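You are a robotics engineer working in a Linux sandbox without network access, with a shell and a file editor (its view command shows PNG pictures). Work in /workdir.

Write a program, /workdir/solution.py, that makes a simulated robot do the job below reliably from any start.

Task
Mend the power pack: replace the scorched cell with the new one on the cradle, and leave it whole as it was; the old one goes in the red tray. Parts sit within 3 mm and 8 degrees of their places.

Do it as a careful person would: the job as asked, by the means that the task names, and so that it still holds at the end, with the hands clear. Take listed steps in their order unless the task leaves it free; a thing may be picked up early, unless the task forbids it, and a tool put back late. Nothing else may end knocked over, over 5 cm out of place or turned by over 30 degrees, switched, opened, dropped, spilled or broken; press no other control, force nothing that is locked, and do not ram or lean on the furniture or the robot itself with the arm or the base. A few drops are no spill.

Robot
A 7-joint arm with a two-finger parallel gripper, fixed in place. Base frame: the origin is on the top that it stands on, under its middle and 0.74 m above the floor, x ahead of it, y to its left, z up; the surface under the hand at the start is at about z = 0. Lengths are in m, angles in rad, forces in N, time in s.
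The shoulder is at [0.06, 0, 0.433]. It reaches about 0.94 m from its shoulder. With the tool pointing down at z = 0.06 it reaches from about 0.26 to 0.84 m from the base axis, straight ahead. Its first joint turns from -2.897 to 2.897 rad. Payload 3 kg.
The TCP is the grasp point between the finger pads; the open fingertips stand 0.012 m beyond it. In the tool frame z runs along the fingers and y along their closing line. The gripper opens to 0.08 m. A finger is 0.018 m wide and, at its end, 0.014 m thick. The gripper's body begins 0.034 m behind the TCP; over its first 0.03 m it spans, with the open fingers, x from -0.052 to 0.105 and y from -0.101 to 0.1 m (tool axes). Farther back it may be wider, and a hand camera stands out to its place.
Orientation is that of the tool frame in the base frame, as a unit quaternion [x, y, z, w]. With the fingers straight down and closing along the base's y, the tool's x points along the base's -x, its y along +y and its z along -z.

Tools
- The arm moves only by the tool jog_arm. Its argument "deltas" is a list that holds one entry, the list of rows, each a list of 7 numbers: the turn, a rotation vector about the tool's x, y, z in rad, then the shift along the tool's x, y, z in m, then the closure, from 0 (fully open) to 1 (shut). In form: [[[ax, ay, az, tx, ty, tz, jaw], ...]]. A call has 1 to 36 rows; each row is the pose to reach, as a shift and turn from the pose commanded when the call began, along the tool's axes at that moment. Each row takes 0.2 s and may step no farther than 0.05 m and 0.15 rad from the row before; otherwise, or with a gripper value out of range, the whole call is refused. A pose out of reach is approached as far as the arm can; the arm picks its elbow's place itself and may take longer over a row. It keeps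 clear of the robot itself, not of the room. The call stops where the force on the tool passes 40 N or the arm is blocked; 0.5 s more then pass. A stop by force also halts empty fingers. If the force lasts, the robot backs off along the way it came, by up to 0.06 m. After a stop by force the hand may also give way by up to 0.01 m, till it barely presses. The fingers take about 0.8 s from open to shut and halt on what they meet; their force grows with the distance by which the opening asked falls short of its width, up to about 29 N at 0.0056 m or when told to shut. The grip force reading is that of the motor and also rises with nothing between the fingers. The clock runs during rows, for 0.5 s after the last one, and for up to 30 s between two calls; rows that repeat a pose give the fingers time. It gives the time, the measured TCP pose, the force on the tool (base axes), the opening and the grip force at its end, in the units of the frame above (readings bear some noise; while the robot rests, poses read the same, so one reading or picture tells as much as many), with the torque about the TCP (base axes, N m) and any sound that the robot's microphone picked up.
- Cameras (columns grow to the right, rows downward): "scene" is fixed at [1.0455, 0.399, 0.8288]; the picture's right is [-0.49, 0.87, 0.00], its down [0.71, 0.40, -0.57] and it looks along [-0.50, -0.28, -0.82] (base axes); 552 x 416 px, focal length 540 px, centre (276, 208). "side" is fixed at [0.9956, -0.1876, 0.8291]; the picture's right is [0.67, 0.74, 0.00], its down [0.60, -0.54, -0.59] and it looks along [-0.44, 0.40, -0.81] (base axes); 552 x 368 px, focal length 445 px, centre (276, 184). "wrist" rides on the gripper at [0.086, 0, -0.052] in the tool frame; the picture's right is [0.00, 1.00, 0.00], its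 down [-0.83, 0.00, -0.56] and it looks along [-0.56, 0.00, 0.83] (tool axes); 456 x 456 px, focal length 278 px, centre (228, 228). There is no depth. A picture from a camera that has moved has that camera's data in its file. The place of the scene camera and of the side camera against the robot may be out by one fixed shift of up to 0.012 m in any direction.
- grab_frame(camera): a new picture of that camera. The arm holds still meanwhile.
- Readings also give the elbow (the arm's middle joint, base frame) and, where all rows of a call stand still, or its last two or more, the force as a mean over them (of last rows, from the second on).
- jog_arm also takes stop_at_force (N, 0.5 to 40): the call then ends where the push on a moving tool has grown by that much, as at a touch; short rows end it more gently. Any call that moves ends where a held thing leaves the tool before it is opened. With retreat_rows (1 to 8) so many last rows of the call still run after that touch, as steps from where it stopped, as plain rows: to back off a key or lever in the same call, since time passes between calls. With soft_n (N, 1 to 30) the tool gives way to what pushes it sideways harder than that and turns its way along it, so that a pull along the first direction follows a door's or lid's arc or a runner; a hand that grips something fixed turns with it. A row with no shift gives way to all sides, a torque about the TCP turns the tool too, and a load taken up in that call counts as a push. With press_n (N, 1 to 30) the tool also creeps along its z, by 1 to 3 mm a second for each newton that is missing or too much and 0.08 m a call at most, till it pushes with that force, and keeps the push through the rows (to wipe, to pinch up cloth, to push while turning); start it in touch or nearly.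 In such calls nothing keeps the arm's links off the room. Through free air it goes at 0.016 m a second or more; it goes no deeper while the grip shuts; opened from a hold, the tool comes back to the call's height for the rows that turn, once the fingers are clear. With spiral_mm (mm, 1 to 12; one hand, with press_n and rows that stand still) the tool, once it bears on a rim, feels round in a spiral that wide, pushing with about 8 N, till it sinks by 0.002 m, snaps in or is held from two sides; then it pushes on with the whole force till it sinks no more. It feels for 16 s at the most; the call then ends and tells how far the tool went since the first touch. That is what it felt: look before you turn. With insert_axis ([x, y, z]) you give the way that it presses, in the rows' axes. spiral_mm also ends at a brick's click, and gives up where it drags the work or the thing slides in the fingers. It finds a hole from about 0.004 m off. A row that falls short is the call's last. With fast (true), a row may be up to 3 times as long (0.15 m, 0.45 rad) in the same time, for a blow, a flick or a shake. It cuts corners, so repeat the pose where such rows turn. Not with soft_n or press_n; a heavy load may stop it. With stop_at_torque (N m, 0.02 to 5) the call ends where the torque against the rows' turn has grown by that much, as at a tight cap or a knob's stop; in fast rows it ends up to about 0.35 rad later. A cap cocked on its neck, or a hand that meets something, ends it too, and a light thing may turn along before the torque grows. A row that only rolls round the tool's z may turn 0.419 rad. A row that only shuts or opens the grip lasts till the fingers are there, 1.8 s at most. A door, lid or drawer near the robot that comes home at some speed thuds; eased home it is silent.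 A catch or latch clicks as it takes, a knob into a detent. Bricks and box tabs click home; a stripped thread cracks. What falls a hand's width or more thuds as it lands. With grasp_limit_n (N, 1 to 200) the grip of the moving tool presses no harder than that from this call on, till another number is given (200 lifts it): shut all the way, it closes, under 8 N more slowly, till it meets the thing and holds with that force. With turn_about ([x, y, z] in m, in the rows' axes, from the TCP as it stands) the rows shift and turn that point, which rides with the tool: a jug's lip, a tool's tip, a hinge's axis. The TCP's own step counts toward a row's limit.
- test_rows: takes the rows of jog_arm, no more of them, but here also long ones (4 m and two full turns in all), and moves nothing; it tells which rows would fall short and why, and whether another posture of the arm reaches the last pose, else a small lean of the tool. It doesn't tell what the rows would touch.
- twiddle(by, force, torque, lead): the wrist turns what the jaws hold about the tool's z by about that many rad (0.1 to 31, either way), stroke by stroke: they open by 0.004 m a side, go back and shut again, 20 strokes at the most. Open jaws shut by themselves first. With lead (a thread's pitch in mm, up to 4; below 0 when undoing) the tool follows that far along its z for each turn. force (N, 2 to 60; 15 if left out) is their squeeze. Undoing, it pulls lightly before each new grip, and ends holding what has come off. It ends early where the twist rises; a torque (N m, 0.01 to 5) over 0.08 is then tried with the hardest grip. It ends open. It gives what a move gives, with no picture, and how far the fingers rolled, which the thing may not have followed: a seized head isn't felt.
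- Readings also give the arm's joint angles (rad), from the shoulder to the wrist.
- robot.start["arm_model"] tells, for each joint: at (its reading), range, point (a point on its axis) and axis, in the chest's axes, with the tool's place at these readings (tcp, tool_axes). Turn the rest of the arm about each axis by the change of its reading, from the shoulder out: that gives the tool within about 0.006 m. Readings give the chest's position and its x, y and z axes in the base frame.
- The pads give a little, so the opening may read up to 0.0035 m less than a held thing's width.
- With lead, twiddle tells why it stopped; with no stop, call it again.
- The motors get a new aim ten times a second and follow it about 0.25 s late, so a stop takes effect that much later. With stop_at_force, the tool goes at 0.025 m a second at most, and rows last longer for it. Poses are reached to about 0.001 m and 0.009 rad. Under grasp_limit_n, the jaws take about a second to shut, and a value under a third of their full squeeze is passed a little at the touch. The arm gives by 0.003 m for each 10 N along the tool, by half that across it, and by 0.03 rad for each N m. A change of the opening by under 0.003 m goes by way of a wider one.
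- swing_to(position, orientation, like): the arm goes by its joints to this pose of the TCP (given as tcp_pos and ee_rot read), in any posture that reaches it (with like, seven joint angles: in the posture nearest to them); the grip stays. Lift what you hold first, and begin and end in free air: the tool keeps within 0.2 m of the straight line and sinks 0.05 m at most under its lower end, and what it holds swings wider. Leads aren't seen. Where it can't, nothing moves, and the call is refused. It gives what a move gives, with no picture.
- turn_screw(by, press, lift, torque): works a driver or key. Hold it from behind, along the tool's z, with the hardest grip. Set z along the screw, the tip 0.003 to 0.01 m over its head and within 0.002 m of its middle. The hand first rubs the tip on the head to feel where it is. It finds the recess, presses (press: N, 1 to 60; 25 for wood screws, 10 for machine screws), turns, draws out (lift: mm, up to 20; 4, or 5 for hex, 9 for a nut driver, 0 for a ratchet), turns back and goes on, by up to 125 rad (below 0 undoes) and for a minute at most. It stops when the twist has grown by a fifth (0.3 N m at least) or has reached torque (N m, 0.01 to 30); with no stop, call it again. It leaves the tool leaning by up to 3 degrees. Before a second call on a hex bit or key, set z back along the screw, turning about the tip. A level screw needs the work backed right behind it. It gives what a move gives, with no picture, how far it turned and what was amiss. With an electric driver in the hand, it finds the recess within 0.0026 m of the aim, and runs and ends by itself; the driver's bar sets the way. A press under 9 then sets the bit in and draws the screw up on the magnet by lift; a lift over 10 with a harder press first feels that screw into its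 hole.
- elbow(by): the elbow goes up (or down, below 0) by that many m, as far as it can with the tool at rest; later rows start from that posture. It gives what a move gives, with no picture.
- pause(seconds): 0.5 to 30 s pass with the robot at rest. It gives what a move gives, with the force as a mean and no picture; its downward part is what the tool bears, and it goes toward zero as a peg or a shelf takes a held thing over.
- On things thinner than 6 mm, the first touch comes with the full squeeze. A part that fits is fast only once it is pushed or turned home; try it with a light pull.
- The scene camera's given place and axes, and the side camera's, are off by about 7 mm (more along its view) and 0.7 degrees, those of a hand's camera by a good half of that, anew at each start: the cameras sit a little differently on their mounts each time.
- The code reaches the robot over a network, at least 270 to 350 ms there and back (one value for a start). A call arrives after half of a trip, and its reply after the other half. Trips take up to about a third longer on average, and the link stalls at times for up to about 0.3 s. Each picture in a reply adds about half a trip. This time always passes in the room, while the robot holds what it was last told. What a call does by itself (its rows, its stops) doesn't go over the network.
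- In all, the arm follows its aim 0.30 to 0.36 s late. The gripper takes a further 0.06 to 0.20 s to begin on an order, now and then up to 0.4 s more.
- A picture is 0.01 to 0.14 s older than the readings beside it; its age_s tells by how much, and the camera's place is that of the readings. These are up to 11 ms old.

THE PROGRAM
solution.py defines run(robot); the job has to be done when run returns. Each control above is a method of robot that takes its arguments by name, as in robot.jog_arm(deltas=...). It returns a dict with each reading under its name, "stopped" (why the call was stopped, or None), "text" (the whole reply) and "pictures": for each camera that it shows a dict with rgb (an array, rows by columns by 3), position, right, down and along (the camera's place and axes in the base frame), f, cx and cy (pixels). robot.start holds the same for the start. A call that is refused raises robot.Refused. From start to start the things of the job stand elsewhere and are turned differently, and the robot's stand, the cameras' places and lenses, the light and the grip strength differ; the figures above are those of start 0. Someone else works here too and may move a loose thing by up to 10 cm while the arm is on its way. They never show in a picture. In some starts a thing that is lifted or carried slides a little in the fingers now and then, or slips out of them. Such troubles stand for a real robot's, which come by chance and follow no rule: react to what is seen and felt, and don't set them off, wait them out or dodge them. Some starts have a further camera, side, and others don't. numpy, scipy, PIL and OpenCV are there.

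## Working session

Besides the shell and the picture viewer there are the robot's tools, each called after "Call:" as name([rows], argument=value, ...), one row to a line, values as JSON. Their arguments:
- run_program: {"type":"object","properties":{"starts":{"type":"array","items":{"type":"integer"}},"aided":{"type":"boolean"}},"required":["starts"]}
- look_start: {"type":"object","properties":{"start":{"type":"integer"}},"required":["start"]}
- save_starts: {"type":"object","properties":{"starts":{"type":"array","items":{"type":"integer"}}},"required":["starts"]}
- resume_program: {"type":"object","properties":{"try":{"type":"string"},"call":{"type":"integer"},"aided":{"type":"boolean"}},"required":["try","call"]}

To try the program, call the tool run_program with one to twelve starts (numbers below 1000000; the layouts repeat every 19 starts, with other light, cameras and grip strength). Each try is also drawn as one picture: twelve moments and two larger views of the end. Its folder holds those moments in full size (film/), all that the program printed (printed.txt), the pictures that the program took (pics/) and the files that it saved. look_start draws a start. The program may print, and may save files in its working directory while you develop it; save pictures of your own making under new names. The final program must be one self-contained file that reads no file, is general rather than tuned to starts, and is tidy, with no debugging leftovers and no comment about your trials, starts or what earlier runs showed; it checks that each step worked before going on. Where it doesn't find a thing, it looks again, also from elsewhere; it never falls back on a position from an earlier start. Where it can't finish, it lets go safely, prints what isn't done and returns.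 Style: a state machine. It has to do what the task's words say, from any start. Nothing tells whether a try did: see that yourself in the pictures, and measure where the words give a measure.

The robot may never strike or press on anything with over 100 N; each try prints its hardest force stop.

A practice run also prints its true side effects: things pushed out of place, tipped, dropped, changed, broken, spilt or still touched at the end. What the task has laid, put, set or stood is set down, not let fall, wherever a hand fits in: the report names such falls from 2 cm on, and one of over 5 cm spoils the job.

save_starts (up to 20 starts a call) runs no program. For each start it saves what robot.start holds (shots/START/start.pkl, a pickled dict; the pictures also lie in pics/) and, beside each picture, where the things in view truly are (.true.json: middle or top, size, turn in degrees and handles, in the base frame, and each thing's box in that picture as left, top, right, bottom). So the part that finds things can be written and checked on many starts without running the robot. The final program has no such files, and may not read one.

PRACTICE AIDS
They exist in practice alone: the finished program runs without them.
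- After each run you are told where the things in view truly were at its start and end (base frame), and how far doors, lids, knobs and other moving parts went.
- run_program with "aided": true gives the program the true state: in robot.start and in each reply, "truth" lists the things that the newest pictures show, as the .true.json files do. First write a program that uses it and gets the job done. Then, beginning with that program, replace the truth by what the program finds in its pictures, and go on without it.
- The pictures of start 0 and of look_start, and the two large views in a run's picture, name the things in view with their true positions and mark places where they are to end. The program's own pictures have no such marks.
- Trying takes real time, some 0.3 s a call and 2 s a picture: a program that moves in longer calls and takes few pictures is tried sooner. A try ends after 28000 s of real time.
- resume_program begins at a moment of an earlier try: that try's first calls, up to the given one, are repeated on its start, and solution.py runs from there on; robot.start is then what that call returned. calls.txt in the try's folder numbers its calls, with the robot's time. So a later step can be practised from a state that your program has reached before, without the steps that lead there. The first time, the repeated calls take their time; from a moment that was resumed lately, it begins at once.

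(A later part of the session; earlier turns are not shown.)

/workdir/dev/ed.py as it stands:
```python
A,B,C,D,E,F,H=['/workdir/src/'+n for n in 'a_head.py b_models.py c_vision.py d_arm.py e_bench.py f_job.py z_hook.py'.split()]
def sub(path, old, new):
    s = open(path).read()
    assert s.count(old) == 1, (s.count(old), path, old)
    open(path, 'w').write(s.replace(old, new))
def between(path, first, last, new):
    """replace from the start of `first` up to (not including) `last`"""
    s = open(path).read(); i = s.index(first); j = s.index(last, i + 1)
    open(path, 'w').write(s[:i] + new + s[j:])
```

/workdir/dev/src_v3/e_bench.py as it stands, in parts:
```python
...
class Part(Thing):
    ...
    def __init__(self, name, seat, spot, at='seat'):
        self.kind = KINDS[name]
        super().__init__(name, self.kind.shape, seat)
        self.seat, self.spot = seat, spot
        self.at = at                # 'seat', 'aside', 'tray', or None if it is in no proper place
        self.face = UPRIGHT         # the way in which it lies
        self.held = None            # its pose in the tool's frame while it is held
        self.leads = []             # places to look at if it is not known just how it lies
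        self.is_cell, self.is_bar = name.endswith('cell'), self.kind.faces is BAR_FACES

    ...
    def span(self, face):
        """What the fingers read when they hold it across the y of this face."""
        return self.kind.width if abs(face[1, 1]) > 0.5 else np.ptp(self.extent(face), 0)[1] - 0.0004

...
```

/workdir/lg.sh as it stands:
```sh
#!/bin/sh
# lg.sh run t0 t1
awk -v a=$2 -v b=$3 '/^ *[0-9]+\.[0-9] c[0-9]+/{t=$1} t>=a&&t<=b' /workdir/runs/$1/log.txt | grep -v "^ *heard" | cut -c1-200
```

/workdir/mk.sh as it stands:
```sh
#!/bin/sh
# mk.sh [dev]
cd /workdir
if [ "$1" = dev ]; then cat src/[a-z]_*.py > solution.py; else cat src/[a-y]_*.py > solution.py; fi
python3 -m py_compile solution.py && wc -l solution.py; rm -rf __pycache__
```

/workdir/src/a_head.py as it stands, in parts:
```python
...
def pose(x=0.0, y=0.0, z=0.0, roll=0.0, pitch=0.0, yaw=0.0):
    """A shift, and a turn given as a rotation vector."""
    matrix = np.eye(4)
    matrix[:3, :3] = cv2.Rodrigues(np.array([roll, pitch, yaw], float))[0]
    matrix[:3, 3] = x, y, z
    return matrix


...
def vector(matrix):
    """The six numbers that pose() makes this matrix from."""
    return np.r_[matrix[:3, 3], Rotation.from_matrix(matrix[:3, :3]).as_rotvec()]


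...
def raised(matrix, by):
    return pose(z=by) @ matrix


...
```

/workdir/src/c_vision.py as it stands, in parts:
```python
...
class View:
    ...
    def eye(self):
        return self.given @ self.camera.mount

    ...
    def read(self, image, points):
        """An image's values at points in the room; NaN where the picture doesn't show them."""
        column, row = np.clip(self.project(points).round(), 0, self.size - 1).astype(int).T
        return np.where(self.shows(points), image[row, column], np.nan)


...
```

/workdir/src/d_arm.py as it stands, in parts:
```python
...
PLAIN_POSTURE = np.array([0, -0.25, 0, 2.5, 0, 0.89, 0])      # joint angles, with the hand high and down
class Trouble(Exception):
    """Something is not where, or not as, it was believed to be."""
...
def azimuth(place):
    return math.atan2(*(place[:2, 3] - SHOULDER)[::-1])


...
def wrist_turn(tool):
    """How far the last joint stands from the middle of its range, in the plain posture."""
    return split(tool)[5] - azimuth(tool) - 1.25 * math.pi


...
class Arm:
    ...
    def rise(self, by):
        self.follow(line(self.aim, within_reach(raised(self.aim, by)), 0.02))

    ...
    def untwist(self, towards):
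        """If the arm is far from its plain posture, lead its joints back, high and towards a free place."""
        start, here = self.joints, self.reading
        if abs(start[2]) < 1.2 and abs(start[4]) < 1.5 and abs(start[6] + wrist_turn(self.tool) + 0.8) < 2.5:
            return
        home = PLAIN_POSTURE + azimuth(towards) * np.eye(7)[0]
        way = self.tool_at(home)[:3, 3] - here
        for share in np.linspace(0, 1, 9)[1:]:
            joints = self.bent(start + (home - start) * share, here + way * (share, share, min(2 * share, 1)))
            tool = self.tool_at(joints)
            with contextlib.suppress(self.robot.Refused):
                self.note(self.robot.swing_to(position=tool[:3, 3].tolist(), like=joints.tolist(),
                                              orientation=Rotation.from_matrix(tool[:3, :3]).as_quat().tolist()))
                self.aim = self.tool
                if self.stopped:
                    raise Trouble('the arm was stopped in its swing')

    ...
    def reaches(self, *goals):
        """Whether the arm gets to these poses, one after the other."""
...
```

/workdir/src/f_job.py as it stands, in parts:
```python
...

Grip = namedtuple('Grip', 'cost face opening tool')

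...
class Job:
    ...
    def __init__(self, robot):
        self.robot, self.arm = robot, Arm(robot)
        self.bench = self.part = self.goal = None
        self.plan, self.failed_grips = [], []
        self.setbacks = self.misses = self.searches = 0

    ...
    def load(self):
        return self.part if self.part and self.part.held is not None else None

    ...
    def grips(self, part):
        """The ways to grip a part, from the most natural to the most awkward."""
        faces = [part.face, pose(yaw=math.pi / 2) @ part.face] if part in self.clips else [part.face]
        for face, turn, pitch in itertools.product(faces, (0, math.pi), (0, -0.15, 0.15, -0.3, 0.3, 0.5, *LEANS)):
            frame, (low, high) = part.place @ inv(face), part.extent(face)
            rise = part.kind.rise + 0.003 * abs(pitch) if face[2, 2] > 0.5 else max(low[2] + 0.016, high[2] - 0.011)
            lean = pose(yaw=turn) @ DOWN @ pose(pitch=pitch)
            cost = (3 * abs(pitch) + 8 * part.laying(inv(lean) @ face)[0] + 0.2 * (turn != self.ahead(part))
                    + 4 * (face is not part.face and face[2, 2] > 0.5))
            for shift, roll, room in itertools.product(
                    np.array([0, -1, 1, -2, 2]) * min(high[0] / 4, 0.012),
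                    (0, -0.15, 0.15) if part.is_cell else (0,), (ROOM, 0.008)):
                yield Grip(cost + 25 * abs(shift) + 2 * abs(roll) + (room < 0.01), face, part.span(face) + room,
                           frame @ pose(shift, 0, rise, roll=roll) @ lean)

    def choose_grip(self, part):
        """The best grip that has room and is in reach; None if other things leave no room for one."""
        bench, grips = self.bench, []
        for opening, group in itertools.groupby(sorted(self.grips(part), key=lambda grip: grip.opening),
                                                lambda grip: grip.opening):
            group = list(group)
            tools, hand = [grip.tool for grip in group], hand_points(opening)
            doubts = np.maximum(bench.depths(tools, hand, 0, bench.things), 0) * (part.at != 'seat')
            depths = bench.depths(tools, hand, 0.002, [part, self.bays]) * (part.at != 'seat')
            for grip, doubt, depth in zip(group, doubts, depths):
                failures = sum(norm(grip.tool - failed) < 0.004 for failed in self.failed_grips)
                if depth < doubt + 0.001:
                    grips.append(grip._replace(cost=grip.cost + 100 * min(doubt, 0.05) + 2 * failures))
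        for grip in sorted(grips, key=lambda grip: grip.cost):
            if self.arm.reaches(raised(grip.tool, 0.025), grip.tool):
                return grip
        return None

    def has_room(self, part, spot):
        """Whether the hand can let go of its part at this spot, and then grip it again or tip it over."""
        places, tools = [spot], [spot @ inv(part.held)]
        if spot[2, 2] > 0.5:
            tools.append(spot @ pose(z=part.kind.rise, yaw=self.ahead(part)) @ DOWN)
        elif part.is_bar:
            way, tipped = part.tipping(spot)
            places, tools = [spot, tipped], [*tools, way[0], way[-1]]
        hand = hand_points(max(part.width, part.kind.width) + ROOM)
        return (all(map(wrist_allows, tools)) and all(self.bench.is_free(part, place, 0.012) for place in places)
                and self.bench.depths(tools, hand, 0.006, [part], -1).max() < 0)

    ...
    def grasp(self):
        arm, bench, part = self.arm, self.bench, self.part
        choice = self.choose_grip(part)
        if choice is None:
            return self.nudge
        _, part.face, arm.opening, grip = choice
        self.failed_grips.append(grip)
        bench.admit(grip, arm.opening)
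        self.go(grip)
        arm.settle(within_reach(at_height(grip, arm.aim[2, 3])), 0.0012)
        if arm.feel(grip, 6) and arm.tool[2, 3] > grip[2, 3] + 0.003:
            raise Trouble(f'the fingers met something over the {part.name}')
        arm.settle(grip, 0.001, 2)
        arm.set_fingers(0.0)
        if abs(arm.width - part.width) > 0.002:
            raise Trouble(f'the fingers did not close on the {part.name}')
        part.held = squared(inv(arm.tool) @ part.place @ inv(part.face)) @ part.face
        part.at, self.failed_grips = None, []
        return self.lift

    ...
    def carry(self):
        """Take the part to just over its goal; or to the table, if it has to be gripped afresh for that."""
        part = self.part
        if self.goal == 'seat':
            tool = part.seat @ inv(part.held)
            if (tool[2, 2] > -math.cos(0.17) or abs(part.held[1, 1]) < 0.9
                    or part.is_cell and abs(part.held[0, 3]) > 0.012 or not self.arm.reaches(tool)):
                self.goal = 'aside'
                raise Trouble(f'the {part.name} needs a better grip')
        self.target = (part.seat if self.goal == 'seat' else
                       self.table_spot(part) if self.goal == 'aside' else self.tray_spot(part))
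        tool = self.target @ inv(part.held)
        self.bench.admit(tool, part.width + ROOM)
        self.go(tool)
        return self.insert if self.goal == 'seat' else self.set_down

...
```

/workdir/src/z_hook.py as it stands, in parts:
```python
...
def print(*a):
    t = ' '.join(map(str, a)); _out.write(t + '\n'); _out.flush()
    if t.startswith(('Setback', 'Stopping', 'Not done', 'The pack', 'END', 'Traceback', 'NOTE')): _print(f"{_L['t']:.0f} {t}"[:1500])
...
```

```bash
cd /workdir; ./lg.sh 033_start51 276 335 | cut -c1-150; echo; ./lg.sh 033_start55 345 380 | cut -c1-150
```

```text
 282.0 c145 lift clip seat
      fit#43 0.68 moved[0.4 0.3 1.0 -0.2 -23.5 0.1] (-19.8 -209.1 33.5 | 1 -22 -6) true-est[0.4 -0.8 -0.5 yaw 0.3 tilt 0]
 284.7 c148 carry clip seat
      q jog_arm [0.98, 0.59, -0.19, 2.58, -1.16, -0.12, 1.2] elbow [0.21, 0.19, 0.65]
 289.9 c149 insert clip seat
      fit#44 0.88 moved[-0.5 -0.1 -0.1 0.3 7.3 0.1] (104.6 -0.2 53.2 | -2 4 2) true-est[0.5 -0.4 -1.2 yaw -0.1 tilt 1]
      fit#44 0.89 moved[0.3 0.2 1.9 -35.4 -0.0 0.3] (0.7 -0.3 33.4 | -35 0 -6) true-est[-1.6 -0.4 -0.4 yaw 0.3 tilt 0]
      q jog_arm [1.02, 0.61, -0.22, 2.58, -1.16, -0.14, 1.21] elbow [0.21, 0.2, 0.65]
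      q jog_arm [1.09, 0.66, -0.28, 2.56, -1.15, -0.19, 1.23] elbow [0.2, 0.22, 0.63]
      q jog_arm [1.09, 0.66, -0.28, 2.56, -1.15, -0.19, 1.23] elbow [0.2, 0.22, 0.63]
      q jog_arm [1.11, 0.67, -0.29, 2.56, -1.15, -0.2, 1.23] elbow [0.2, 0.22, 0.63]
      q jog_arm [1.07, 0.65, -0.26, 2.56, -1.16, -0.16, 1.23] elbow [0.2, 0.21, 0.64]
      q jog_arm [1.07, 0.65, -0.26, 2.56, -1.16, -0.17, 1.23] elbow [0.2, 0.21, 0.64]
      q jog_arm [1.13, 0.69, -0.32, 2.55, -1.14, -0.22, 1.24] elbow [0.19, 0.22, 0.63]
      q jog_arm [1.15, 0.71, -0.33, 2.54, -1.13, -0.23, 1.23] elbow [0.19, 0.23, 0.62]
      touch 8 at -0.7 0.7 5.0 from goal
      q jog_arm [0.93, 0.57, -0.14, 2.6, -1.16, -0.09, 1.18] elbow [0.21, 0.18, 0.66]
Setback: the clip did not go in.
 301.9 c159 recover clip seat
 301.9 c159 lift clip seat
      q jog_arm [0.88, 0.55, -0.1, 2.61, -1.14, -0.06, 1.16] elbow [0.22, 0.17, 0.66]
      q jog_arm [0.95, 0.57, -0.16, 2.59, -1.16, -0.09, 1.19] elbow [0.21, 0.19, 0.66]
      fit#45 0.88 moved[0.4 0.1 0.1 -0.5 14.6 0.3] (106.2 0.1 57.2 | -2 16 1) true-est[0.3 -0.8 -1.2 yaw -0.1 tilt 1]
 304.8 c162 carry clip seat
      q jog_arm [0.89, 0.58, -0.1, 2.59, -1.14, -0.06, 1.17] elbow [0.22, 0.18, 0.65]
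 307.5 c163 insert clip seat
      fit#46 0.92 moved[-0.5 -0.1 -0.1 -0.1 -13.6 -0.1] (106.2 -0.2 53.5 | -2 -14 -8) true-est[0.3 -0.4 -0.5 yaw 0.4 tilt 0]
      fit#46 0.95 moved[0.2 0.6 1.6 -36.3 -0.0 2.1] (0.6 0.1 33.1 | -36 0 -4) true-est[-0.8 -0.0 -0.1 yaw 0.2 tilt 0]
      q jog_arm [0.98, 0.6, -0.19, 2.58, -1.18, -0.11, 1.22] elbow [0.21, 0.2, 0.65]
      q jog_arm [1.06, 0.65, -0.26, 2.55, -1.18, -0.17, 1.24] elbow [0.2, 0.21, 0.64]
      q jog_arm [1.06, 0.65, -0.26, 2.56, -1.18, -0.16, 1.24] elbow [0.2, 0.21, 0.64]
      q jog_arm [1.07, 0.66, -0.26, 2.55, -1.17, -0.17, 1.24] elbow [0.2, 0.22, 0.64]
      q jog_arm [1.05, 0.65, -0.25, 2.55, -1.17, -0.16, 1.24] elbow [0.21, 0.21, 0.64]
      q jog_arm [1.09, 0.68, -0.28, 2.54, -1.16, -0.19, 1.24] elbow [0.2, 0.22, 0.63]
      q jog_arm [1.12, 0.7, -0.3, 2.53, -1.15, -0.2, 1.25] elbow [0.2, 0.23, 0.62]
      touch 8 at -0.7 -0.1 6.1 from goal
      q jog_arm [0.95, 0.57, -0.15, 2.6, -1.16, -0.09, 1.19] elbow [0.21, 0.19, 0.65]
Setback: the clip did not go in.
 318.2 c172 recover clip seat
 318.2 c172 lift clip seat
      q jog_arm [0.9, 0.55, -0.11, 2.61, -1.14, -0.06, 1.16] elbow [0.21, 0.18, 0.66]
      q jog_arm [0.93, 0.57, -0.14, 2.6, -1.16, -0.08, 1.18] elbow [0.21, 0.18, 0.66]
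      fit#47 0.88 moved[0.5 0.1 0.1 0.4 21.0 0.5] (107.6 0.3 57.6 | -0 19 1) true-est[0.4 -0.9 -0.6 yaw -0.1 tilt 0]
 321.1 c175 carry clip seat
      q jog_arm [0.84, 0.58, -0.06, 2.59, -1.12, -0.04, 1.13] elbow [0.22, 0.18, 0.65]
 323.8 c176 insert clip seat
      fit#48 0.89 moved[-0.4 -0.0 0.0 1.0 -35.9 0.0] (106.4 -0.9 54.0 | -8 -36 0) true-est[0.8 -0.5 -1.0 yaw -0.0 tilt 1]
      fit#48 0.93 moved[-0.0 0.5 1.4 -41.9 -0.0 2.2] (0.3 0.0 32.9 | -42 0 -4) true-est[-0.6 0.1 0.1 yaw 0.2 tilt 0]
      q jog_arm [1.11, 0.62, -0.3, 2.58, -1.18, -0.19, 1.26] elbow [0.19, 0.21, 0.64]
      q jog_arm [1.18, 0.68, -0.36, 2.56, -1.15, -0.25, 1.25] elbow [0.18, 0.23, 0.63]
      q jog_arm [1.18, 0.7, -0.35, 2.55, -1.14, -0.24, 1.26] elbow [0.18, 0.23, 0.62]
      q jog_arm [1.19, 0.72, -0.36, 2.54, -1.13, -0.26, 1.25] elbow [0.19, 0.24, 0.62]
      touch 8 at -0.8 0.0 4.8 from goal
      q jog_arm [1.19, 0.72, -0.36, 2.54, -1.13, -0.26, 1.25] elbow [0.19, 0.24, 0.62]
      q jog_arm [0.93, 0.53, -0.14, 2.62, -1.16, -0.08, 1.19] elbow [0.21, 0.18, 0.66]
 332.9 c183 verify clip seat
      fit#49 0.85 moved[-0.1 0.0 0.6 -0.0 -5.0 -2.1] (106.4 0.0 27.1 | -0 -5 -2) true-est[-0.5 -0.0 -0.2 yaw 0.1 tilt 0]

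 348.7 c187 insert clip seat
      fit#51 0.85 moved[-0.4 0.0 -0.0 -0.8 -16.2 -0.3] (105.1 0.2 55.4 | -1 -15 1) true-est[-0.3 -0.3 -1.5 yaw 0.0 tilt 0]
      fit#51 0.95 moved[-0.0 -0.1 1.4 1.4 0.0 0.1] (0.4 0.3 32.9 | 1 -0 -4) true-est[-1.0 0.2 0.0 yaw 0.3 tilt 0]
      touch 8 at 0.1 0.1 6.8 from goal
Setback: the clip did not go in.
 361.8 c198 recover clip seat
 361.8 c198 lift clip seat
      fit#52 0.84 moved[-0.1 0.0 -0.0 -0.5 -1.9 -0.2] (106.9 -0.5 56.3 | -7 -3 2) true-est[-0.0 -0.3 -1.4 yaw -0.0 tilt 1]
 364.7 c201 carry clip seat
 367.6 c202 insert clip seat
      fit#53 0.84 moved[0.1 -0.0 0.0 -1.0 1.0 -0.3] (106.8 0.6 52.0 | 4 1 2) true-est[0.1 0.0 -1.1 yaw -0.1 tilt 1]
      fit#53 0.94 moved[-0.1 0.1 1.4 -1.8 -0.0 3.5] (0.4 0.4 32.9 | -2 0 -0) true-est[-0.9 0.1 0.0 yaw 0.1 tilt 0]
      touch 8 at -0.0 0.2 5.5 from goal
```

```bash
cd /workdir/dev; python3 - <<'E'
from ed import *
sub(D, '''        start, here = self.joints, self.reading
        if abs(start[2]) < 1.2 and abs(start[4]) < 1.5 and abs(start[6] + wrist_turn(self.tool) + 0.8) < 2.5:
            return
        home = PLAIN_POSTURE + azimuth(towards) * np.eye(7)[0]
''', '''        upper_arm, forearm, wrist = self.joints[2::2]
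        if abs(upper_arm) < 1.2 and abs(forearm) < 1.5 and abs(wrist + wrist_turn(self.tool) + 0.8) < 2.5:
            return
        if self.aim[2, 3] < 0.1:
            self.rise(0.12 - self.aim[2, 3])
        start, here, home = self.joints, self.reading, PLAIN_POSTURE + azimuth(towards) * np.eye(7)[0]
''')
sub(F, "Grip = namedtuple('Grip', 'cost face opening tool')", "Grip = namedtuple('Grip', 'cost face opening tool held')")
sub(F, '''                yield Grip(cost + 25 * abs(shift) + 2 * abs(roll) + (room < 0.01), face, part.span(face) + room,
                           frame @ pose(shift, 0, rise, roll=roll) @ lean)
''', '''                yield Grip(cost + 25 * abs(shift) + 2 * abs(roll) + (room < 0.01), face, part.span(face) + room,
                           frame @ pose(shift, 0, rise, roll=roll) @ lean, inv(pose(shift, 0, rise) @ lean) @ face)

    def suits_seat(self, part, held, spare=0.0):
        """Whether a part that is held so can go straight into its seat, with some travel to spare."""
        tool = part.seat @ inv(held)
        return (tool[2, 2] < -math.cos(0.17) and abs(held[1, 1]) > 0.9
                and not (part.is_cell and abs(held[0, 3]) > 0.012 - spare) and self.arm.reaches(raised(tool, -spare)))
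''')
between(F, '''                failures = sum(''', '''    def has_room''', '''                failures = sum(norm(vector(inv(tried) @ grip.tool) * (10, 10, 10, 1, 1, 1)) < 0.1
                               for tried in (part.place @ inv(held) for held in part.poor_holds))
                if depth < doubt + 0.001:
                    grips.append(grip._replace(cost=grip.cost + 100 * min(doubt, 0.05) + 2 * failures))
        grips.sort(key=lambda grip: grip.cost)
        direct = (grip for grip in grips if self.goal == 'seat' and grip.cost < grips[0].cost + 3
                  and self.suits_seat(part, grip.held, 0.005))
        return next((grip for grip in itertools.chain(direct, grips)
                     if self.arm.reaches(raised(grip.tool, 0.025), grip.tool)), None)

''')
sub(F, '''        _, part.face, arm.opening, grip = choice
        self.failed_grips.append(grip)
''', '''        _, part.face, arm.opening, grip, _ = choice
        part.poor_holds.append(inv(grip) @ part.place)
''')
sub(F, '''        part.at, self.failed_grips = None, []
''', '''        part.at, part.poor_holds = None, part.poor_holds[:-1]
''')
sub(F, '''        self.plan, self.failed_grips = [], []
''', '''        self.plan = []
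''')
between(F, '''        if self.goal == 'seat':
            tool = part.seat @ inv(part.held)
            if (tool[2, 2] >''', '''        self.target = (part.seat if''', '''        if self.goal == 'seat' and not self.suits_seat(part, part.held):
            part.poor_holds.append(part.held)
            self.goal = 'aside'
            raise Trouble(f'the {part.name} needs a better grip')
''')
sub(E, '''        self.leads = []  ''', '''        self.poor_holds = []        # such poses that were tried in vain
        self.leads = []  ''')
E
cd ..; ./mk.sh dev; cat > dev/inject.py <<'E'
exec(open('/workdir/dev/inj_base.py').read(), globals())
def _main(j, r):
    j.arm.opening = 0.0
    print('NOTE', j.arm.joints, j.arm.tool[:3, 3])
    j.arm.untwist(pose(0.33, 0.24))
    print('NOTE', j.arm.joints, j.arm.tool[:3, 3], j.arm.width)
E
```

```text
1609 solution.py
```

Call:
resume_program(try="033_start59", call=126, aided=true)

```text
start 59: the program ran to its end; ended at 214 s after 1 calls; force stops 0; side effects: none; picture: runs/035_start59/film.png
truly, at the start (base frame, m): cell middle [0.235, 0.039, 0.009], turned 73.0 degrees; battery cover middle [0.435, 0.131, 0.032], turned -135.0 degrees; scrap top [0.644, 0.339, 0.004], turned -135.0 degrees; leaflet middle [0.686, -0.019, 0.133], turned -125.0 degrees; cradle middle [0.226, -0.057, 0.008], turned -135.0 degrees
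truly, at the end (base frame, m): cell middle [0.51, 0.206, 0.024], turned -135.0 degrees; cell middle [0.235, 0.039, 0.009], turned 73.0 degrees; cell middle [0.41, 0.106, 0.024], turned -135.0 degrees; cell middle [0.36, 0.055, 0.024], turned -135.0 degrees; cell retainer middle [0.385, 0.195, 0.006], turned -135.0 degrees; protection board middle [0.385, 0.195, 0.014], turned -135.0 degrees; steel clip middle [0.371, 0.265, 0.011], turned -135.0 degrees; steel clip middle [0.3, 0.194, 0.011], turned -135.0 degrees; battery cover middle [0.294, 0.301, 0.017], turned -135.0 degrees; scorched cell middle [0.651, 0.344, 0.013], turned -150.0 degrees; scrap top [0.644, 0.339, 0.004], turned -135.0 degrees; cradle middle [0.226, -0.057, 0.008], turned -135.0 degrees; leaflet middle [0.686, -0.019, 0.133], turned -125.0 degrees
0 NOTE [-0.702  0.471  0.586  3.026 -0.044 -0.14   1.119] [0.30014435 0.05287406 0.09492902]
0 NOTE [-0.702  0.471  0.586  3.026 -0.044 -0.14   1.119] [0.30014435 0.05287406 0.09492902] 0.0795
0 END t 0 calls 0 pics 0 setbacks 0
```

```bash
cd /workdir; awk '$2>235 && $2<250' runs/033_start59/calls.txt
```

```text
142 236.0 s jog_arm
143 237.6 s jog_arm
144 237.9 s grab_frame
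145 239.5 s jog_arm
146 239.8 s grab_frame
147 244.0 s jog_arm
148 245.2 s jog_arm
149 246.9 s jog_arm
150 248.3 s jog_arm
151 249.5 s jog_arm
```

Call:
resume_program(try="033_start59", call=148, aided=true)

```text
start 59: the program ran to its end; ended at 256 s after 9 calls; force stops 0; side effects: bp cell is still touched; picture: runs/036_start59/film.png
truly, at the start (base frame, m): cell middle [0.235, 0.039, 0.009], turned 73.0 degrees; battery cover middle [0.435, 0.131, 0.032], turned -135.0 degrees; scrap top [0.644, 0.339, 0.004], turned -135.0 degrees; leaflet middle [0.686, -0.019, 0.133], turned -125.0 degrees; cradle middle [0.226, -0.057, 0.008], turned -135.0 degrees
truly, at the end (base frame, m): cell middle [0.51, 0.206, 0.024], turned -135.0 degrees; cell middle [0.378, 0.282, 0.364], turned 41.0 degrees; cell middle [0.41, 0.106, 0.024], turned -135.0 degrees; cell middle [0.36, 0.055, 0.024], turned -135.0 degrees; cell retainer middle [0.385, 0.195, 0.006], turned -135.0 degrees; protection board middle [0.385, 0.195, 0.014], turned -135.0 degrees; steel clip middle [0.371, 0.265, 0.011], turned -135.0 degrees; steel clip middle [0.3, 0.194, 0.011], turned -135.0 degrees; battery cover middle [0.294, 0.301, 0.017], turned -135.0 degrees; scorched cell middle [0.651, 0.344, 0.013], turned -150.0 degrees; scrap top [0.644, 0.339, 0.004], turned -135.0 degrees
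0 NOTE [ 1.635  0.183 -1.354  2.714 -2.876 -0.569  1.901] [0.24745969 0.06720385 0.23000061]
256 NOTE [ 7.210e-01 -2.500e-01  7.000e-03  2.499e+00 -2.000e-03  8.920e-01
  3.000e-03] [0.39055969 0.29110385 0.37520061] 0.017
256 END t 256.1 calls 8 pics 0 setbacks 0
```

```bash
cd /workdir; echo "exec(open('/workdir/dev/inj_base.py').read(), globals())" > dev/inject.py
```

```text
(no output)
```

Call:
run_program(starts=[52,59,54,53,50,44,62,73,76,78], aided=true)

```text
start 52: the program ran to its end; ended at 393 s after 206 calls; force stops 0; side effects: none; picture: runs/037_start52/film.png
truly, at the start (base frame, m): cell middle [0.279, 0.386, 0.009], turned 97.0 degrees; battery cover middle [0.165, 0.5, 0.032], turned -90.0 degrees; scrap top [0.165, 0.795, 0.004], turned -90.0 degrees; cradle middle [0.15, 0.22, 0.008], turned -90.0 degrees
truly, at the end (base frame, m): cell middle [0.165, 0.535, 0.024], turned -90.0 degrees; battery cover middle [0.165, 0.5, 0.032], turned -90.0 degrees; scorched cell middle [0.161, 0.785, 0.013], turned -97.0 degrees; scrap top [0.165, 0.795, 0.004], turned -90.0 degrees; cradle middle [0.15, 0.22, 0.008], turned -90.0 degrees; leaflet middle [0.467, 0.552, 0.133], turned -98.0 degrees; red tray middle [0.165, 0.795, 0.011], turned -90.0 degrees
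393 The pack is mended.
393 END t 393.3 calls 205 pics 53 setbacks 0

start 59: the program ran to its end; ended at 465 s after 265 calls; force stops 0; side effects: none; picture: runs/037_start59/film.png
truly, at the start (base frame, m): cell middle [0.235, 0.039, 0.009], turned 73.0 degrees; battery cover middle [0.435, 0.131, 0.032], turned -135.0 degrees; scrap top [0.644, 0.339, 0.004], turned -135.0 degrees; leaflet middle [0.686, -0.019, 0.133], turned -125.0 degrees; cradle middle [0.226, -0.057, 0.008], turned -135.0 degrees
truly, at the end (base frame, m): cell middle [0.459, 0.156, 0.024], turned -135.0 degrees; battery cover middle [0.435, 0.131, 0.032], turned -135.0 degrees; scorched cell middle [0.654, 0.341, 0.013], turned -150.0 degrees; scrap top [0.644, 0.339, 0.004], turned -135.0 degrees; cradle middle [0.226, -0.057, 0.008], turned -135.0 degrees; leaflet middle [0.686, -0.019, 0.133], turned -125.0 degrees; red tray middle [0.644, 0.339, 0.011], turned -135.0 degrees
238 Setback: the new cell needs a better grip.
465 The pack is mended.
465 END t 465.2 calls 250 pics 60 setbacks 1

start 54: the program ran to its end; ended at 426 s after 235 calls; force stops 0; side effects: none; picture: runs/037_start54/film.png
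truly, at the start (base frame, m): cell middle [0.149, 0.494, 0.009], turned -71.0 degrees; battery cover middle [0.258, 0.378, 0.032], turned -135.0 degrees; scrap top [0.467, 0.587, 0.004], turned -135.0 degrees; leaflet middle [0.351, 0.16, 0.133], turned -122.0 degrees
truly, at the end (base frame, m): cell middle [0.282, 0.403, 0.024], turned -135.0 degrees; battery cover middle [0.258, 0.378, 0.032], turned -135.0 degrees; scorched cell middle [0.468, 0.591, 0.013], turned -125.0 degrees; scrap top [0.467, 0.587, 0.004], turned -135.0 degrees; leaflet middle [0.351, 0.16, 0.133], turned -122.0 degrees; cradle middle [0.05, 0.191, 0.008], turned -135.0 degrees; red tray middle [0.467, 0.587, 0.011], turned -135.0 degrees
296 Setback: the clip needs a better grip.
426 The pack is mended.
426 END t 425.6 calls 225 pics 57 setbacks 1

start 53: the program ran to its end; ended at 872 s after 500 calls; force stops 0; side effects: none; picture: runs/037_start53/film.png
truly, at the start (base frame, m): cell middle [0.233, 0.142, 0.009], turned -29.0 degrees; battery cover middle [0.47, 0.166, 0.032], turned -135.0 degrees; scrap top [0.679, 0.375, 0.004], turned -135.0 degrees
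truly, at the end (base frame, m): cell middle [0.495, 0.19, 0.024], turned -135.0 degrees; cell retainer middle [0.471, 0.166, 0.033], turned -135.0 degrees; protection board middle [0.471, 0.166, 0.041], turned -135.0 degrees; steel clip middle [0.546, 0.241, 0.027], turned -135.0 degrees; steel clip middle [0.395, 0.091, 0.027], turned -135.0 degrees; battery cover middle [0.329, 0.336, 0.017], turned -135.0 degrees; scorched cell middle [0.687, 0.373, 0.013], turned -149.0 degrees; scrap top [0.679, 0.375, 0.004], turned -135.0 degrees; red tray middle [0.679, 0.375, 0.011], turned -135.0 degrees; cradle middle [0.262, -0.021, 0.008], turned -135.0 degrees
218 Setback: the new cell needs a better grip.
383 Setback: the fingers met something over the cover.
417 Setback: the cover needs a better grip.
441 Setback: the cover had fallen over.
490 NOTE cover lies (-82.8 -213.8 17.0 | 0 0 -349) tilt 180 [0.0, 0.034] -> next_step true-est[0.2 0.0 -0.0 yaw -0.4 tilt 180]
515 Setback: the cover did not go in.
524 Setback: the cover did not go in.
532 Setback: the cover did not go in.
569 Setback: the cover did not go in.
578 Setback: the cover did not go in.
586 Setback: the cover did not go in.
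624 Setback: the cover did not go in.
633 Setback: the cover did not go in.
642 Setback: the cover did not go in.
678 Setback: the cover did not go in.
687 Setback: the cover did not go in.
696 Setback: the cover did not go in.
733 Setback: the cover did not go in.
742 Setback: the cover did not go in.
750 Setback: the cover did not go in.
787 Setback: the cover did not go in.
796 Setback: the cover did not go in.
805 Setback: the cover did not go in.
841 Setback: the cover did not go in.
850 Setback: the cover did not go in.
859 Setback: the cover did not go in.
872 Not done: the cover is not in its seat.
872 END t 872.1 calls 498 pics 135 setbacks 25

start 50: the program ran to its end; ended at 924 s after 440 calls; force stops 0; side effects: none; picture: runs/037_start50/film.png
truly, at the start (base frame, m): cell middle [0.461, 0.341, 0.009], turned -66.0 degrees; battery cover middle [0.47, 0.166, 0.032], turned -135.0 degrees; scrap top [0.679, 0.375, 0.004], turned -135.0 degrees
truly, at the end (base frame, m): cell middle [0.546, 0.241, 0.024], turned -135.0 degrees; cell middle [0.455, 0.339, 0.009], turned -66.0 degrees; cell middle [0.445, 0.141, 0.024], turned -135.0 degrees; cell middle [0.395, 0.091, 0.024], turned -135.0 degrees; cell retainer middle [0.318, 0.044, 0.013], turned 103.0 degrees; protection board middle [0.484, 0.492, 0.005], turned -135.0 degrees; steel clip middle [0.399, 0.294, 0.011], turned -134.0 degrees; steel clip middle [0.336, 0.229, 0.011], turned -134.0 degrees; battery cover middle [0.322, 0.343, 0.017], turned -135.0 degrees; scorched cell middle [0.495, 0.191, 0.024], turned -135.0 degrees; scrap top [0.679, 0.375, 0.004], turned -135.0 degrees; cradle middle [0.261, -0.022, 0.008], turned -135.0 degrees; leaflet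 middle [0.628, -0.045, 0.133], turned -136.0 degrees
141 Setback: the part left the fingers.
171 NOTE retainer lies (17.7 -50.0 6.0 | 0 0 -0) tilt 180 [0.0, 0.013] -> next_step true-est[0.4 0.2 -3.5 yaw 0.3 tilt 180]
222 NOTE board lies (22.6 -93.1 5.0 | 0 0 227) tilt 0 [0.0, 0.01] -> next_step true-est[-0.0 -0.0 0.0 yaw 0.1 tilt 0]
266 Setback: the retainer lay too close to something.
319 Setback: the retainer had fallen over.
380 Setback: the fingers did not close on the retainer.
514 NOTE retainer lies (304.1 41.1 8.0 | 0 0 -507) tilt 171 [0.0, 0.016] -> next_step true-est[0.3 0.3 -3.8 yaw 0.1 tilt 171]
593 Setback: the retainer had fallen over.
666 Setback: the retainer had fallen over.
736 Setback: the retainer had fallen over.
786 Setback: the fingers did not close on the retainer.
917 NOTE retainer lies (193.8 -19.6 13.0 | -0 -0 -2130) tilt 40 [0.0, 0.025] -> next_step true-est[1.8 -1.8 7.6 yaw 179.9 tilt 40]
917 Stopping: the fingers can neither get round the retainer nor move it.
924 Not done: the scorched cell is not in its tray; the new cell is not in its seat; the retainer is not in its seat; the board is not in its seat; the clip is not in its seat; the clip is not in its seat; the cover is not in its seat.
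924 END t 923.9 calls 424 pics 115 setbacks 8

start 44: the program ran to its end; ended at 409 s after 213 calls; force stops 0; side effects: none; picture: runs/037_start44/film.png
truly, at the start (base frame, m): cell middle [0.256, 0.27, 0.009], turned -60.0 degrees; battery cover middle [0.506, 0.201, 0.032], turned -135.0 degrees; scrap top [0.714, 0.41, 0.004], turned -135.0 degrees
truly, at the end (base frame, m): cell middle [0.531, 0.226, 0.024], turned -135.0 degrees; battery cover middle [0.506, 0.201, 0.032], turned -135.0 degrees; scorched cell middle [0.711, 0.402, 0.013], turned -148.0 degrees; scrap top [0.714, 0.41, 0.004], turned -135.0 degrees; cradle middle [0.297, 0.014, 0.008], turned -135.0 degrees; leaflet middle [0.683, -0.006, 0.133], turned -115.0 degrees; red tray middle [0.714, 0.41, 0.011], turned -135.0 degrees
409 The pack is mended.
409 END t 408.6 calls 212 pics 53 setbacks 0

start 62: the program ran to its end; ended at 444 s after 244 calls; force stops 0; side effects: none; picture: runs/037_start62/film.png
truly, at the start (base frame, m): cell middle [0.273, -0.139, 0.013], turned 152.0 degrees; battery cover middle [0.435, 0.131, 0.032], turned -135.0 degrees; scrap top [0.643, 0.339, 0.004], turned -135.0 degrees; red tray middle [0.643, 0.339, 0.011], turned -135.0 degrees
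truly, at the end (base frame, m): cell middle [0.46, 0.155, 0.024], turned -135.0 degrees; battery cover middle [0.435, 0.131, 0.032], turned -135.0 degrees; scorched cell middle [0.651, 0.338, 0.013], turned -150.0 degrees; scrap top [0.643, 0.339, 0.004], turned -135.0 degrees; cradle middle [0.228, -0.096, 0.008], turned -97.0 degrees; leaflet middle [0.678, -0.105, 0.133], turned -139.0 degrees; red tray middle [0.643, 0.339, 0.011], turned -135.0 degrees
444 The pack is mended.
444 END t 443.7 calls 234 pics 53 setbacks 0

start 73: the program ran to its end; ended at 411 s after 231 calls; force stops 0; side effects: none; picture: runs/037_start73/film.png
truly, at the start (base frame, m): cell middle [0.149, 0.494, 0.009], turned -71.0 degrees; battery cover middle [0.258, 0.378, 0.032], turned -135.0 degrees; scrap top [0.467, 0.587, 0.004], turned -135.0 degrees; leaflet middle [0.351, 0.16, 0.133], turned -122.0 degrees
truly, at the end (base frame, m): cell middle [0.283, 0.403, 0.024], turned -135.0 degrees; battery cover middle [0.258, 0.378, 0.032], turned -135.0 degrees; scorched cell middle [0.474, 0.591, 0.013], turned -125.0 degrees; scrap top [0.467, 0.587, 0.004], turned -135.0 degrees; leaflet middle [0.351, 0.16, 0.133], turned -122.0 degrees; cradle middle [0.05, 0.191, 0.008], turned -135.0 degrees; red tray middle [0.467, 0.587, 0.011], turned -135.0 degrees
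293 Setback: the clip needs a better grip.
411 The pack is mended.
411 END t 411.0 calls 221 pics 57 setbacks 1

start 76: the program ran to its end; ended at 421 s after 232 calls; force stops 0; side effects: none; picture: runs/037_start76/film.png
truly, at the start (base frame, m): cell middle [0.318, -0.06, 0.009], turned 108.0 degrees; battery cover middle [0.5, 0.135, 0.032], turned 180.0 degrees; scrap top [0.795, 0.135, 0.004], turned 180.0 degrees; leaflet middle [0.58, -0.175, 0.133], turned 179.0 degrees; clipboard middle [0.96, -0.155, 0.009], turned -177.0 degrees
truly, at the end (base frame, m): cell middle [0.535, 0.134, 0.024], turned -180.0 degrees; battery cover middle [0.5, 0.135, 0.032], turned 180.0 degrees; scorched cell middle [0.805, 0.132, 0.013], turned -170.0 degrees; scrap top [0.795, 0.135, 0.004], turned -180.0 degrees; cradle middle [0.22, 0.15, 0.008], turned 180.0 degrees; leaflet middle [0.58, -0.175, 0.133], turned 179.0 degrees; red tray middle [0.795, 0.135, 0.011], turned -180.0 degrees
420 The pack is mended.
420 END t 420.4 calls 230 pics 53 setbacks 0

start 78: the program ran to its end; ended at 435 s after 246 calls; force stops 0; side effects: none; picture: runs/037_start78/film.png
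truly, at the start (base frame, m): cell middle [0.235, 0.039, 0.009], turned 73.0 degrees; battery cover middle [0.435, 0.131, 0.032], turned -135.0 degrees; scrap top [0.644, 0.339, 0.004], turned -135.0 degrees; leaflet middle [0.686, -0.019, 0.133], turned -125.0 degrees; cradle middle [0.226, -0.057, 0.008], turned -135.0 degrees; tape measure middle [0.431, -0.403, 0.033], turned -160.0 degrees
truly, at the end (base frame, m): cell middle [0.46, 0.155, 0.024], turned -135.0 degrees; battery cover middle [0.435, 0.131, 0.032], turned -135.0 degrees; scorched cell middle [0.649, 0.341, 0.013], turned -150.0 degrees; scrap top [0.644, 0.339, 0.004], turned -135.0 degrees; cradle middle [0.226, -0.057, 0.008], turned -135.0 degrees; leaflet middle [0.686, -0.019, 0.133], turned -125.0 degrees; red tray middle [0.644, 0.339, 0.011], turned -135.0 degrees
232 Setback: the new cell needs a better grip.
435 The pack is mended.
435 END t 435.3 calls 230 pics 60 setbacks 1
```

```bash
cd /workdir; ./lg.sh 037_start53 360 520 | cut -c1-170 | grep -v "^      q \|test_rows"; grep -o '"name": "cradle"[^}]*' shots/62/pics/000_scene.true.json | head -2; python3 -c "
import json;print([t for t in json.load(open('/workdir/shots/62/pics/000_scene.true.json'))['things'] if t['name']=='cradle'])"
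```

```text
 371.1 c198 verify clip seat
      fit#56 0.86 moved[0.3 0.0 0.7 0.0 1.2 -0.4] (-106.2 0.0 27.2 | 0 1 -0) true-est[-0.7 0.4 -0.3 yaw 0.0 tilt 0]
 373.2 c200 locate cover seat
      fit#57 1.00 moved[-0.0 -0.1 0.0 0.0 0.0 2.8] (-30.0 -220.0 17.0 | 0 0 1) true-est[-0.5 -0.2 -0.0 yaw -0.0 tilt 0]
 377.4 c202 grasp cover seat
      touch 6 at -0.8 -0.1 22.7 from goal
Setback: the fingers met something over the cover.
 382.6 c204 recover cover seat
 385.8 c206 identify cover seat
      fit#60 0.61 moved[28.5 18.0 -0.6 6.4 -1.5 0.0] (-1.5 -201.9 16.4 | 6 -1 1) true-est[-98.2 0.3 0.5 yaw -0.0 tilt 0]
      fit#60 0.71 moved[9.4 -18.0 -0.6 -6.4 0.6 0.2] (-39.4 -202.0 16.4 | 1 10 -3140) true-est[60.4 -0.3 0.6 yaw 179.9 tilt 0]
      fit#60 0.69 moved[-7.3 0.4 -16.4 -128.9 0.9 -1.2] (-37.3 -203.6 20.4 | 1442 2 1) true-est[-62.4 1.9 -3.4 yaw -0.1 tilt 0]
      fit#60 0.70 moved[11.6 0.4 16.4 129.4 0.9 1.0] (-41.6 -203.6 20.4 | 1 -2359 -2072) true-est[58.1 -1.9 -3.5 yaw 179.9 tilt 0]
      fit#60 0.67 moved[14.1 -17.9 0.4 9.8 0.9 0.8] (-15.9 -202.0 16.6 | -3132 -1 -1) true-est[-83.9 0.3 0.4 yaw -0.0 tilt 0]
      fit#60 0.71 moved[7.7 18.0 0.6 -6.3 -0.6 -0.2] (-37.7 -202.0 16.4 | -2 3141 10) true-est[62.1 -0.3 0.6 yaw 179.9 tilt 0]
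 398.1 c212 locate cover seat
      fit#61 0.59 moved[-0.7 -0.1 0.0 -0.0 -0.0 -0.1] (-38.4 -201.9 17.0 | -3142 -2 0) true-est[-61.4 0.2 -0.0 yaw -0.1 tilt 0]
 405.2 c214 grasp cover seat
      held -0.7 -0.0 -6.0 -3141.6 -0.0 1.7 w 0.0396
 413.7 c217 lift cover seat
      fit#62 1.00 moved[0.0 -0.2 0.1 -0.1 1.1 -0.6] (-38.5 -200.6 36.0 | 3140 2 1) true-est[-60.6 -0.4 -0.0 yaw -0.0 tilt 0]
 416.6 c220 carry cover seat
Setback: the cover needs a better grip.
 416.6 c220 recover cover aside
 416.6 c220 lift cover aside
      fit#63 1.00 moved[-0.0 0.0 -0.0 0.0 0.1 0.0] (-39.1 -201.3 37.0 | 3140 2 2) true-est[-60.7 -0.4 -0.0 yaw -0.1 tilt 0]
 419.8 c223 carry cover aside
 422.8 c224 set_down cover aside
      fit#64 1.00 moved[-0.0 0.0 -0.0 0.0 -0.0 -0.0] (-20.2 -220.0 37.2 | 3140 1 2) true-est[-61.2 -0.2 -0.2 yaw -0.0 tilt 0]
      touch 3 at 0.0 0.4 11.6 from goal
 430.2 c229 tip cover aside
      touch 3 at 0.2 -0.7 1.3 from goal
Setback: the cover had fallen over.
 440.7 c233 recover cover aside
 443.9 c235 identify cover aside
 456.1 c241 search cover aside
      last (-20.0 -182.6 20.0 | 1568 2 2)
      leads (-88.9 -212.8 0.0 | 0 0 2777) (-185.0 -177.0 0.0 | 0 0 2777) (7.2 -248.5 0.0 | 0 0 2777) (-20.0 -182.6 17.0 | 0 0 3)
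 473.8 c248 identify cover aside
      fit#73 1.00 moved[-4.8 -0.1 0.5 12.8 0.3 23.6] (-84.4 -214.4 17.5 | 3 18 2800) true-est[-0.2 -0.0 -0.5 yaw 179.6 tilt 180]
      fit#73 1.00 moved[4.8 0.1 0.5 -12.7 -0.3 23.6] (-84.4 -214.4 17.5 | -13 2 -341) true-est[0.2 0.0 -0.5 yaw -0.4 tilt 180]
      fit#73 0.84 moved[-4.8 -5.5 1.5 92.8 23.1 -1.5] (-83.9 -213.1 14.5 | 368 2135 1945) true-est[-0.2 1.4 2.4 yaw 179.6 tilt 180]
      fit#73 0.80 moved[3.0 -1.0 0.9 -55.3 23.8 -1.4] (-86.4 -214.7 19.0 | 1500 -257 -275) true-est[2.1 0.9 -2.0 yaw -0.4 tilt 180]
      fit#73 1.00 moved[-4.8 0.1 -0.5 12.8 -0.3 -23.6] (-84.4 -214.4 17.5 | -533 -3094 20) true-est[-0.2 -0.0 -0.5 yaw 179.6 tilt 180]
      fit#73 1.00 moved[4.8 -0.1 -0.5 -12.7 0.3 -23.6] (-84.4 -214.4 17.5 | 3084 -532 -3) true-est[0.2 0.0 -0.5 yaw -0.4 tilt 180]
NOTE cover lies (-82.8 -213.8 17.0 | 0 0 -349) tilt 180 [0.0, 0.034] -> next_step true-est[0.2 0.0 -0.0 yaw -0.4 tilt 180]
 490.1 c255 locate cover seat
      fit#74 1.00 moved[0.3 0.0 0.0 0.0 0.0 -0.2] (-84.2 -214.5 17.0 | 0 0 -342) true-est[-0.0 -0.0 -0.0 yaw -0.4 tilt 180]
 495.7 c257 grasp cover seat
      held 12.1 -0.0 -6.1 -0.0 -1.5 0.0 w 0.0398
 503.5 c260 lift cover seat
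      fit#75 1.00 moved[0.0 0.2 0.5 -0.0 -1.3 0.0] (-84.7 -214.8 37.6 | 1 -1 -342) true-est[-1.0 -0.0 -0.6 yaw -0.4 tilt 180]
 506.4 c263 carry cover seat
 511.4 c264 insert cover seat
      fit#76 1.00 moved[-0.0 0.0 -0.0 -0.0 -0.1 -0.1] (0.5 -0.9 68.8 | -1 -4 -3) true-est[-1.3 -0.0 -0.9 yaw 0.2 tilt 180]
      touch 4 at 0.6 -0.8 23.7 from goal
Setback: the cover did not go in.
 514.7 c267 recover cover seat
 514.7 c267 lift cover seat
      fit#77 1.00 moved[0.0 -0.0 0.0 0.0 -0.0 0.1] (0.1 0.5 72.9 | -3 3 4) true-est[-0.9 -0.0 -1.0 yaw -0.2 tilt 180]
 517.5 c270 carry cover seat
[]
```

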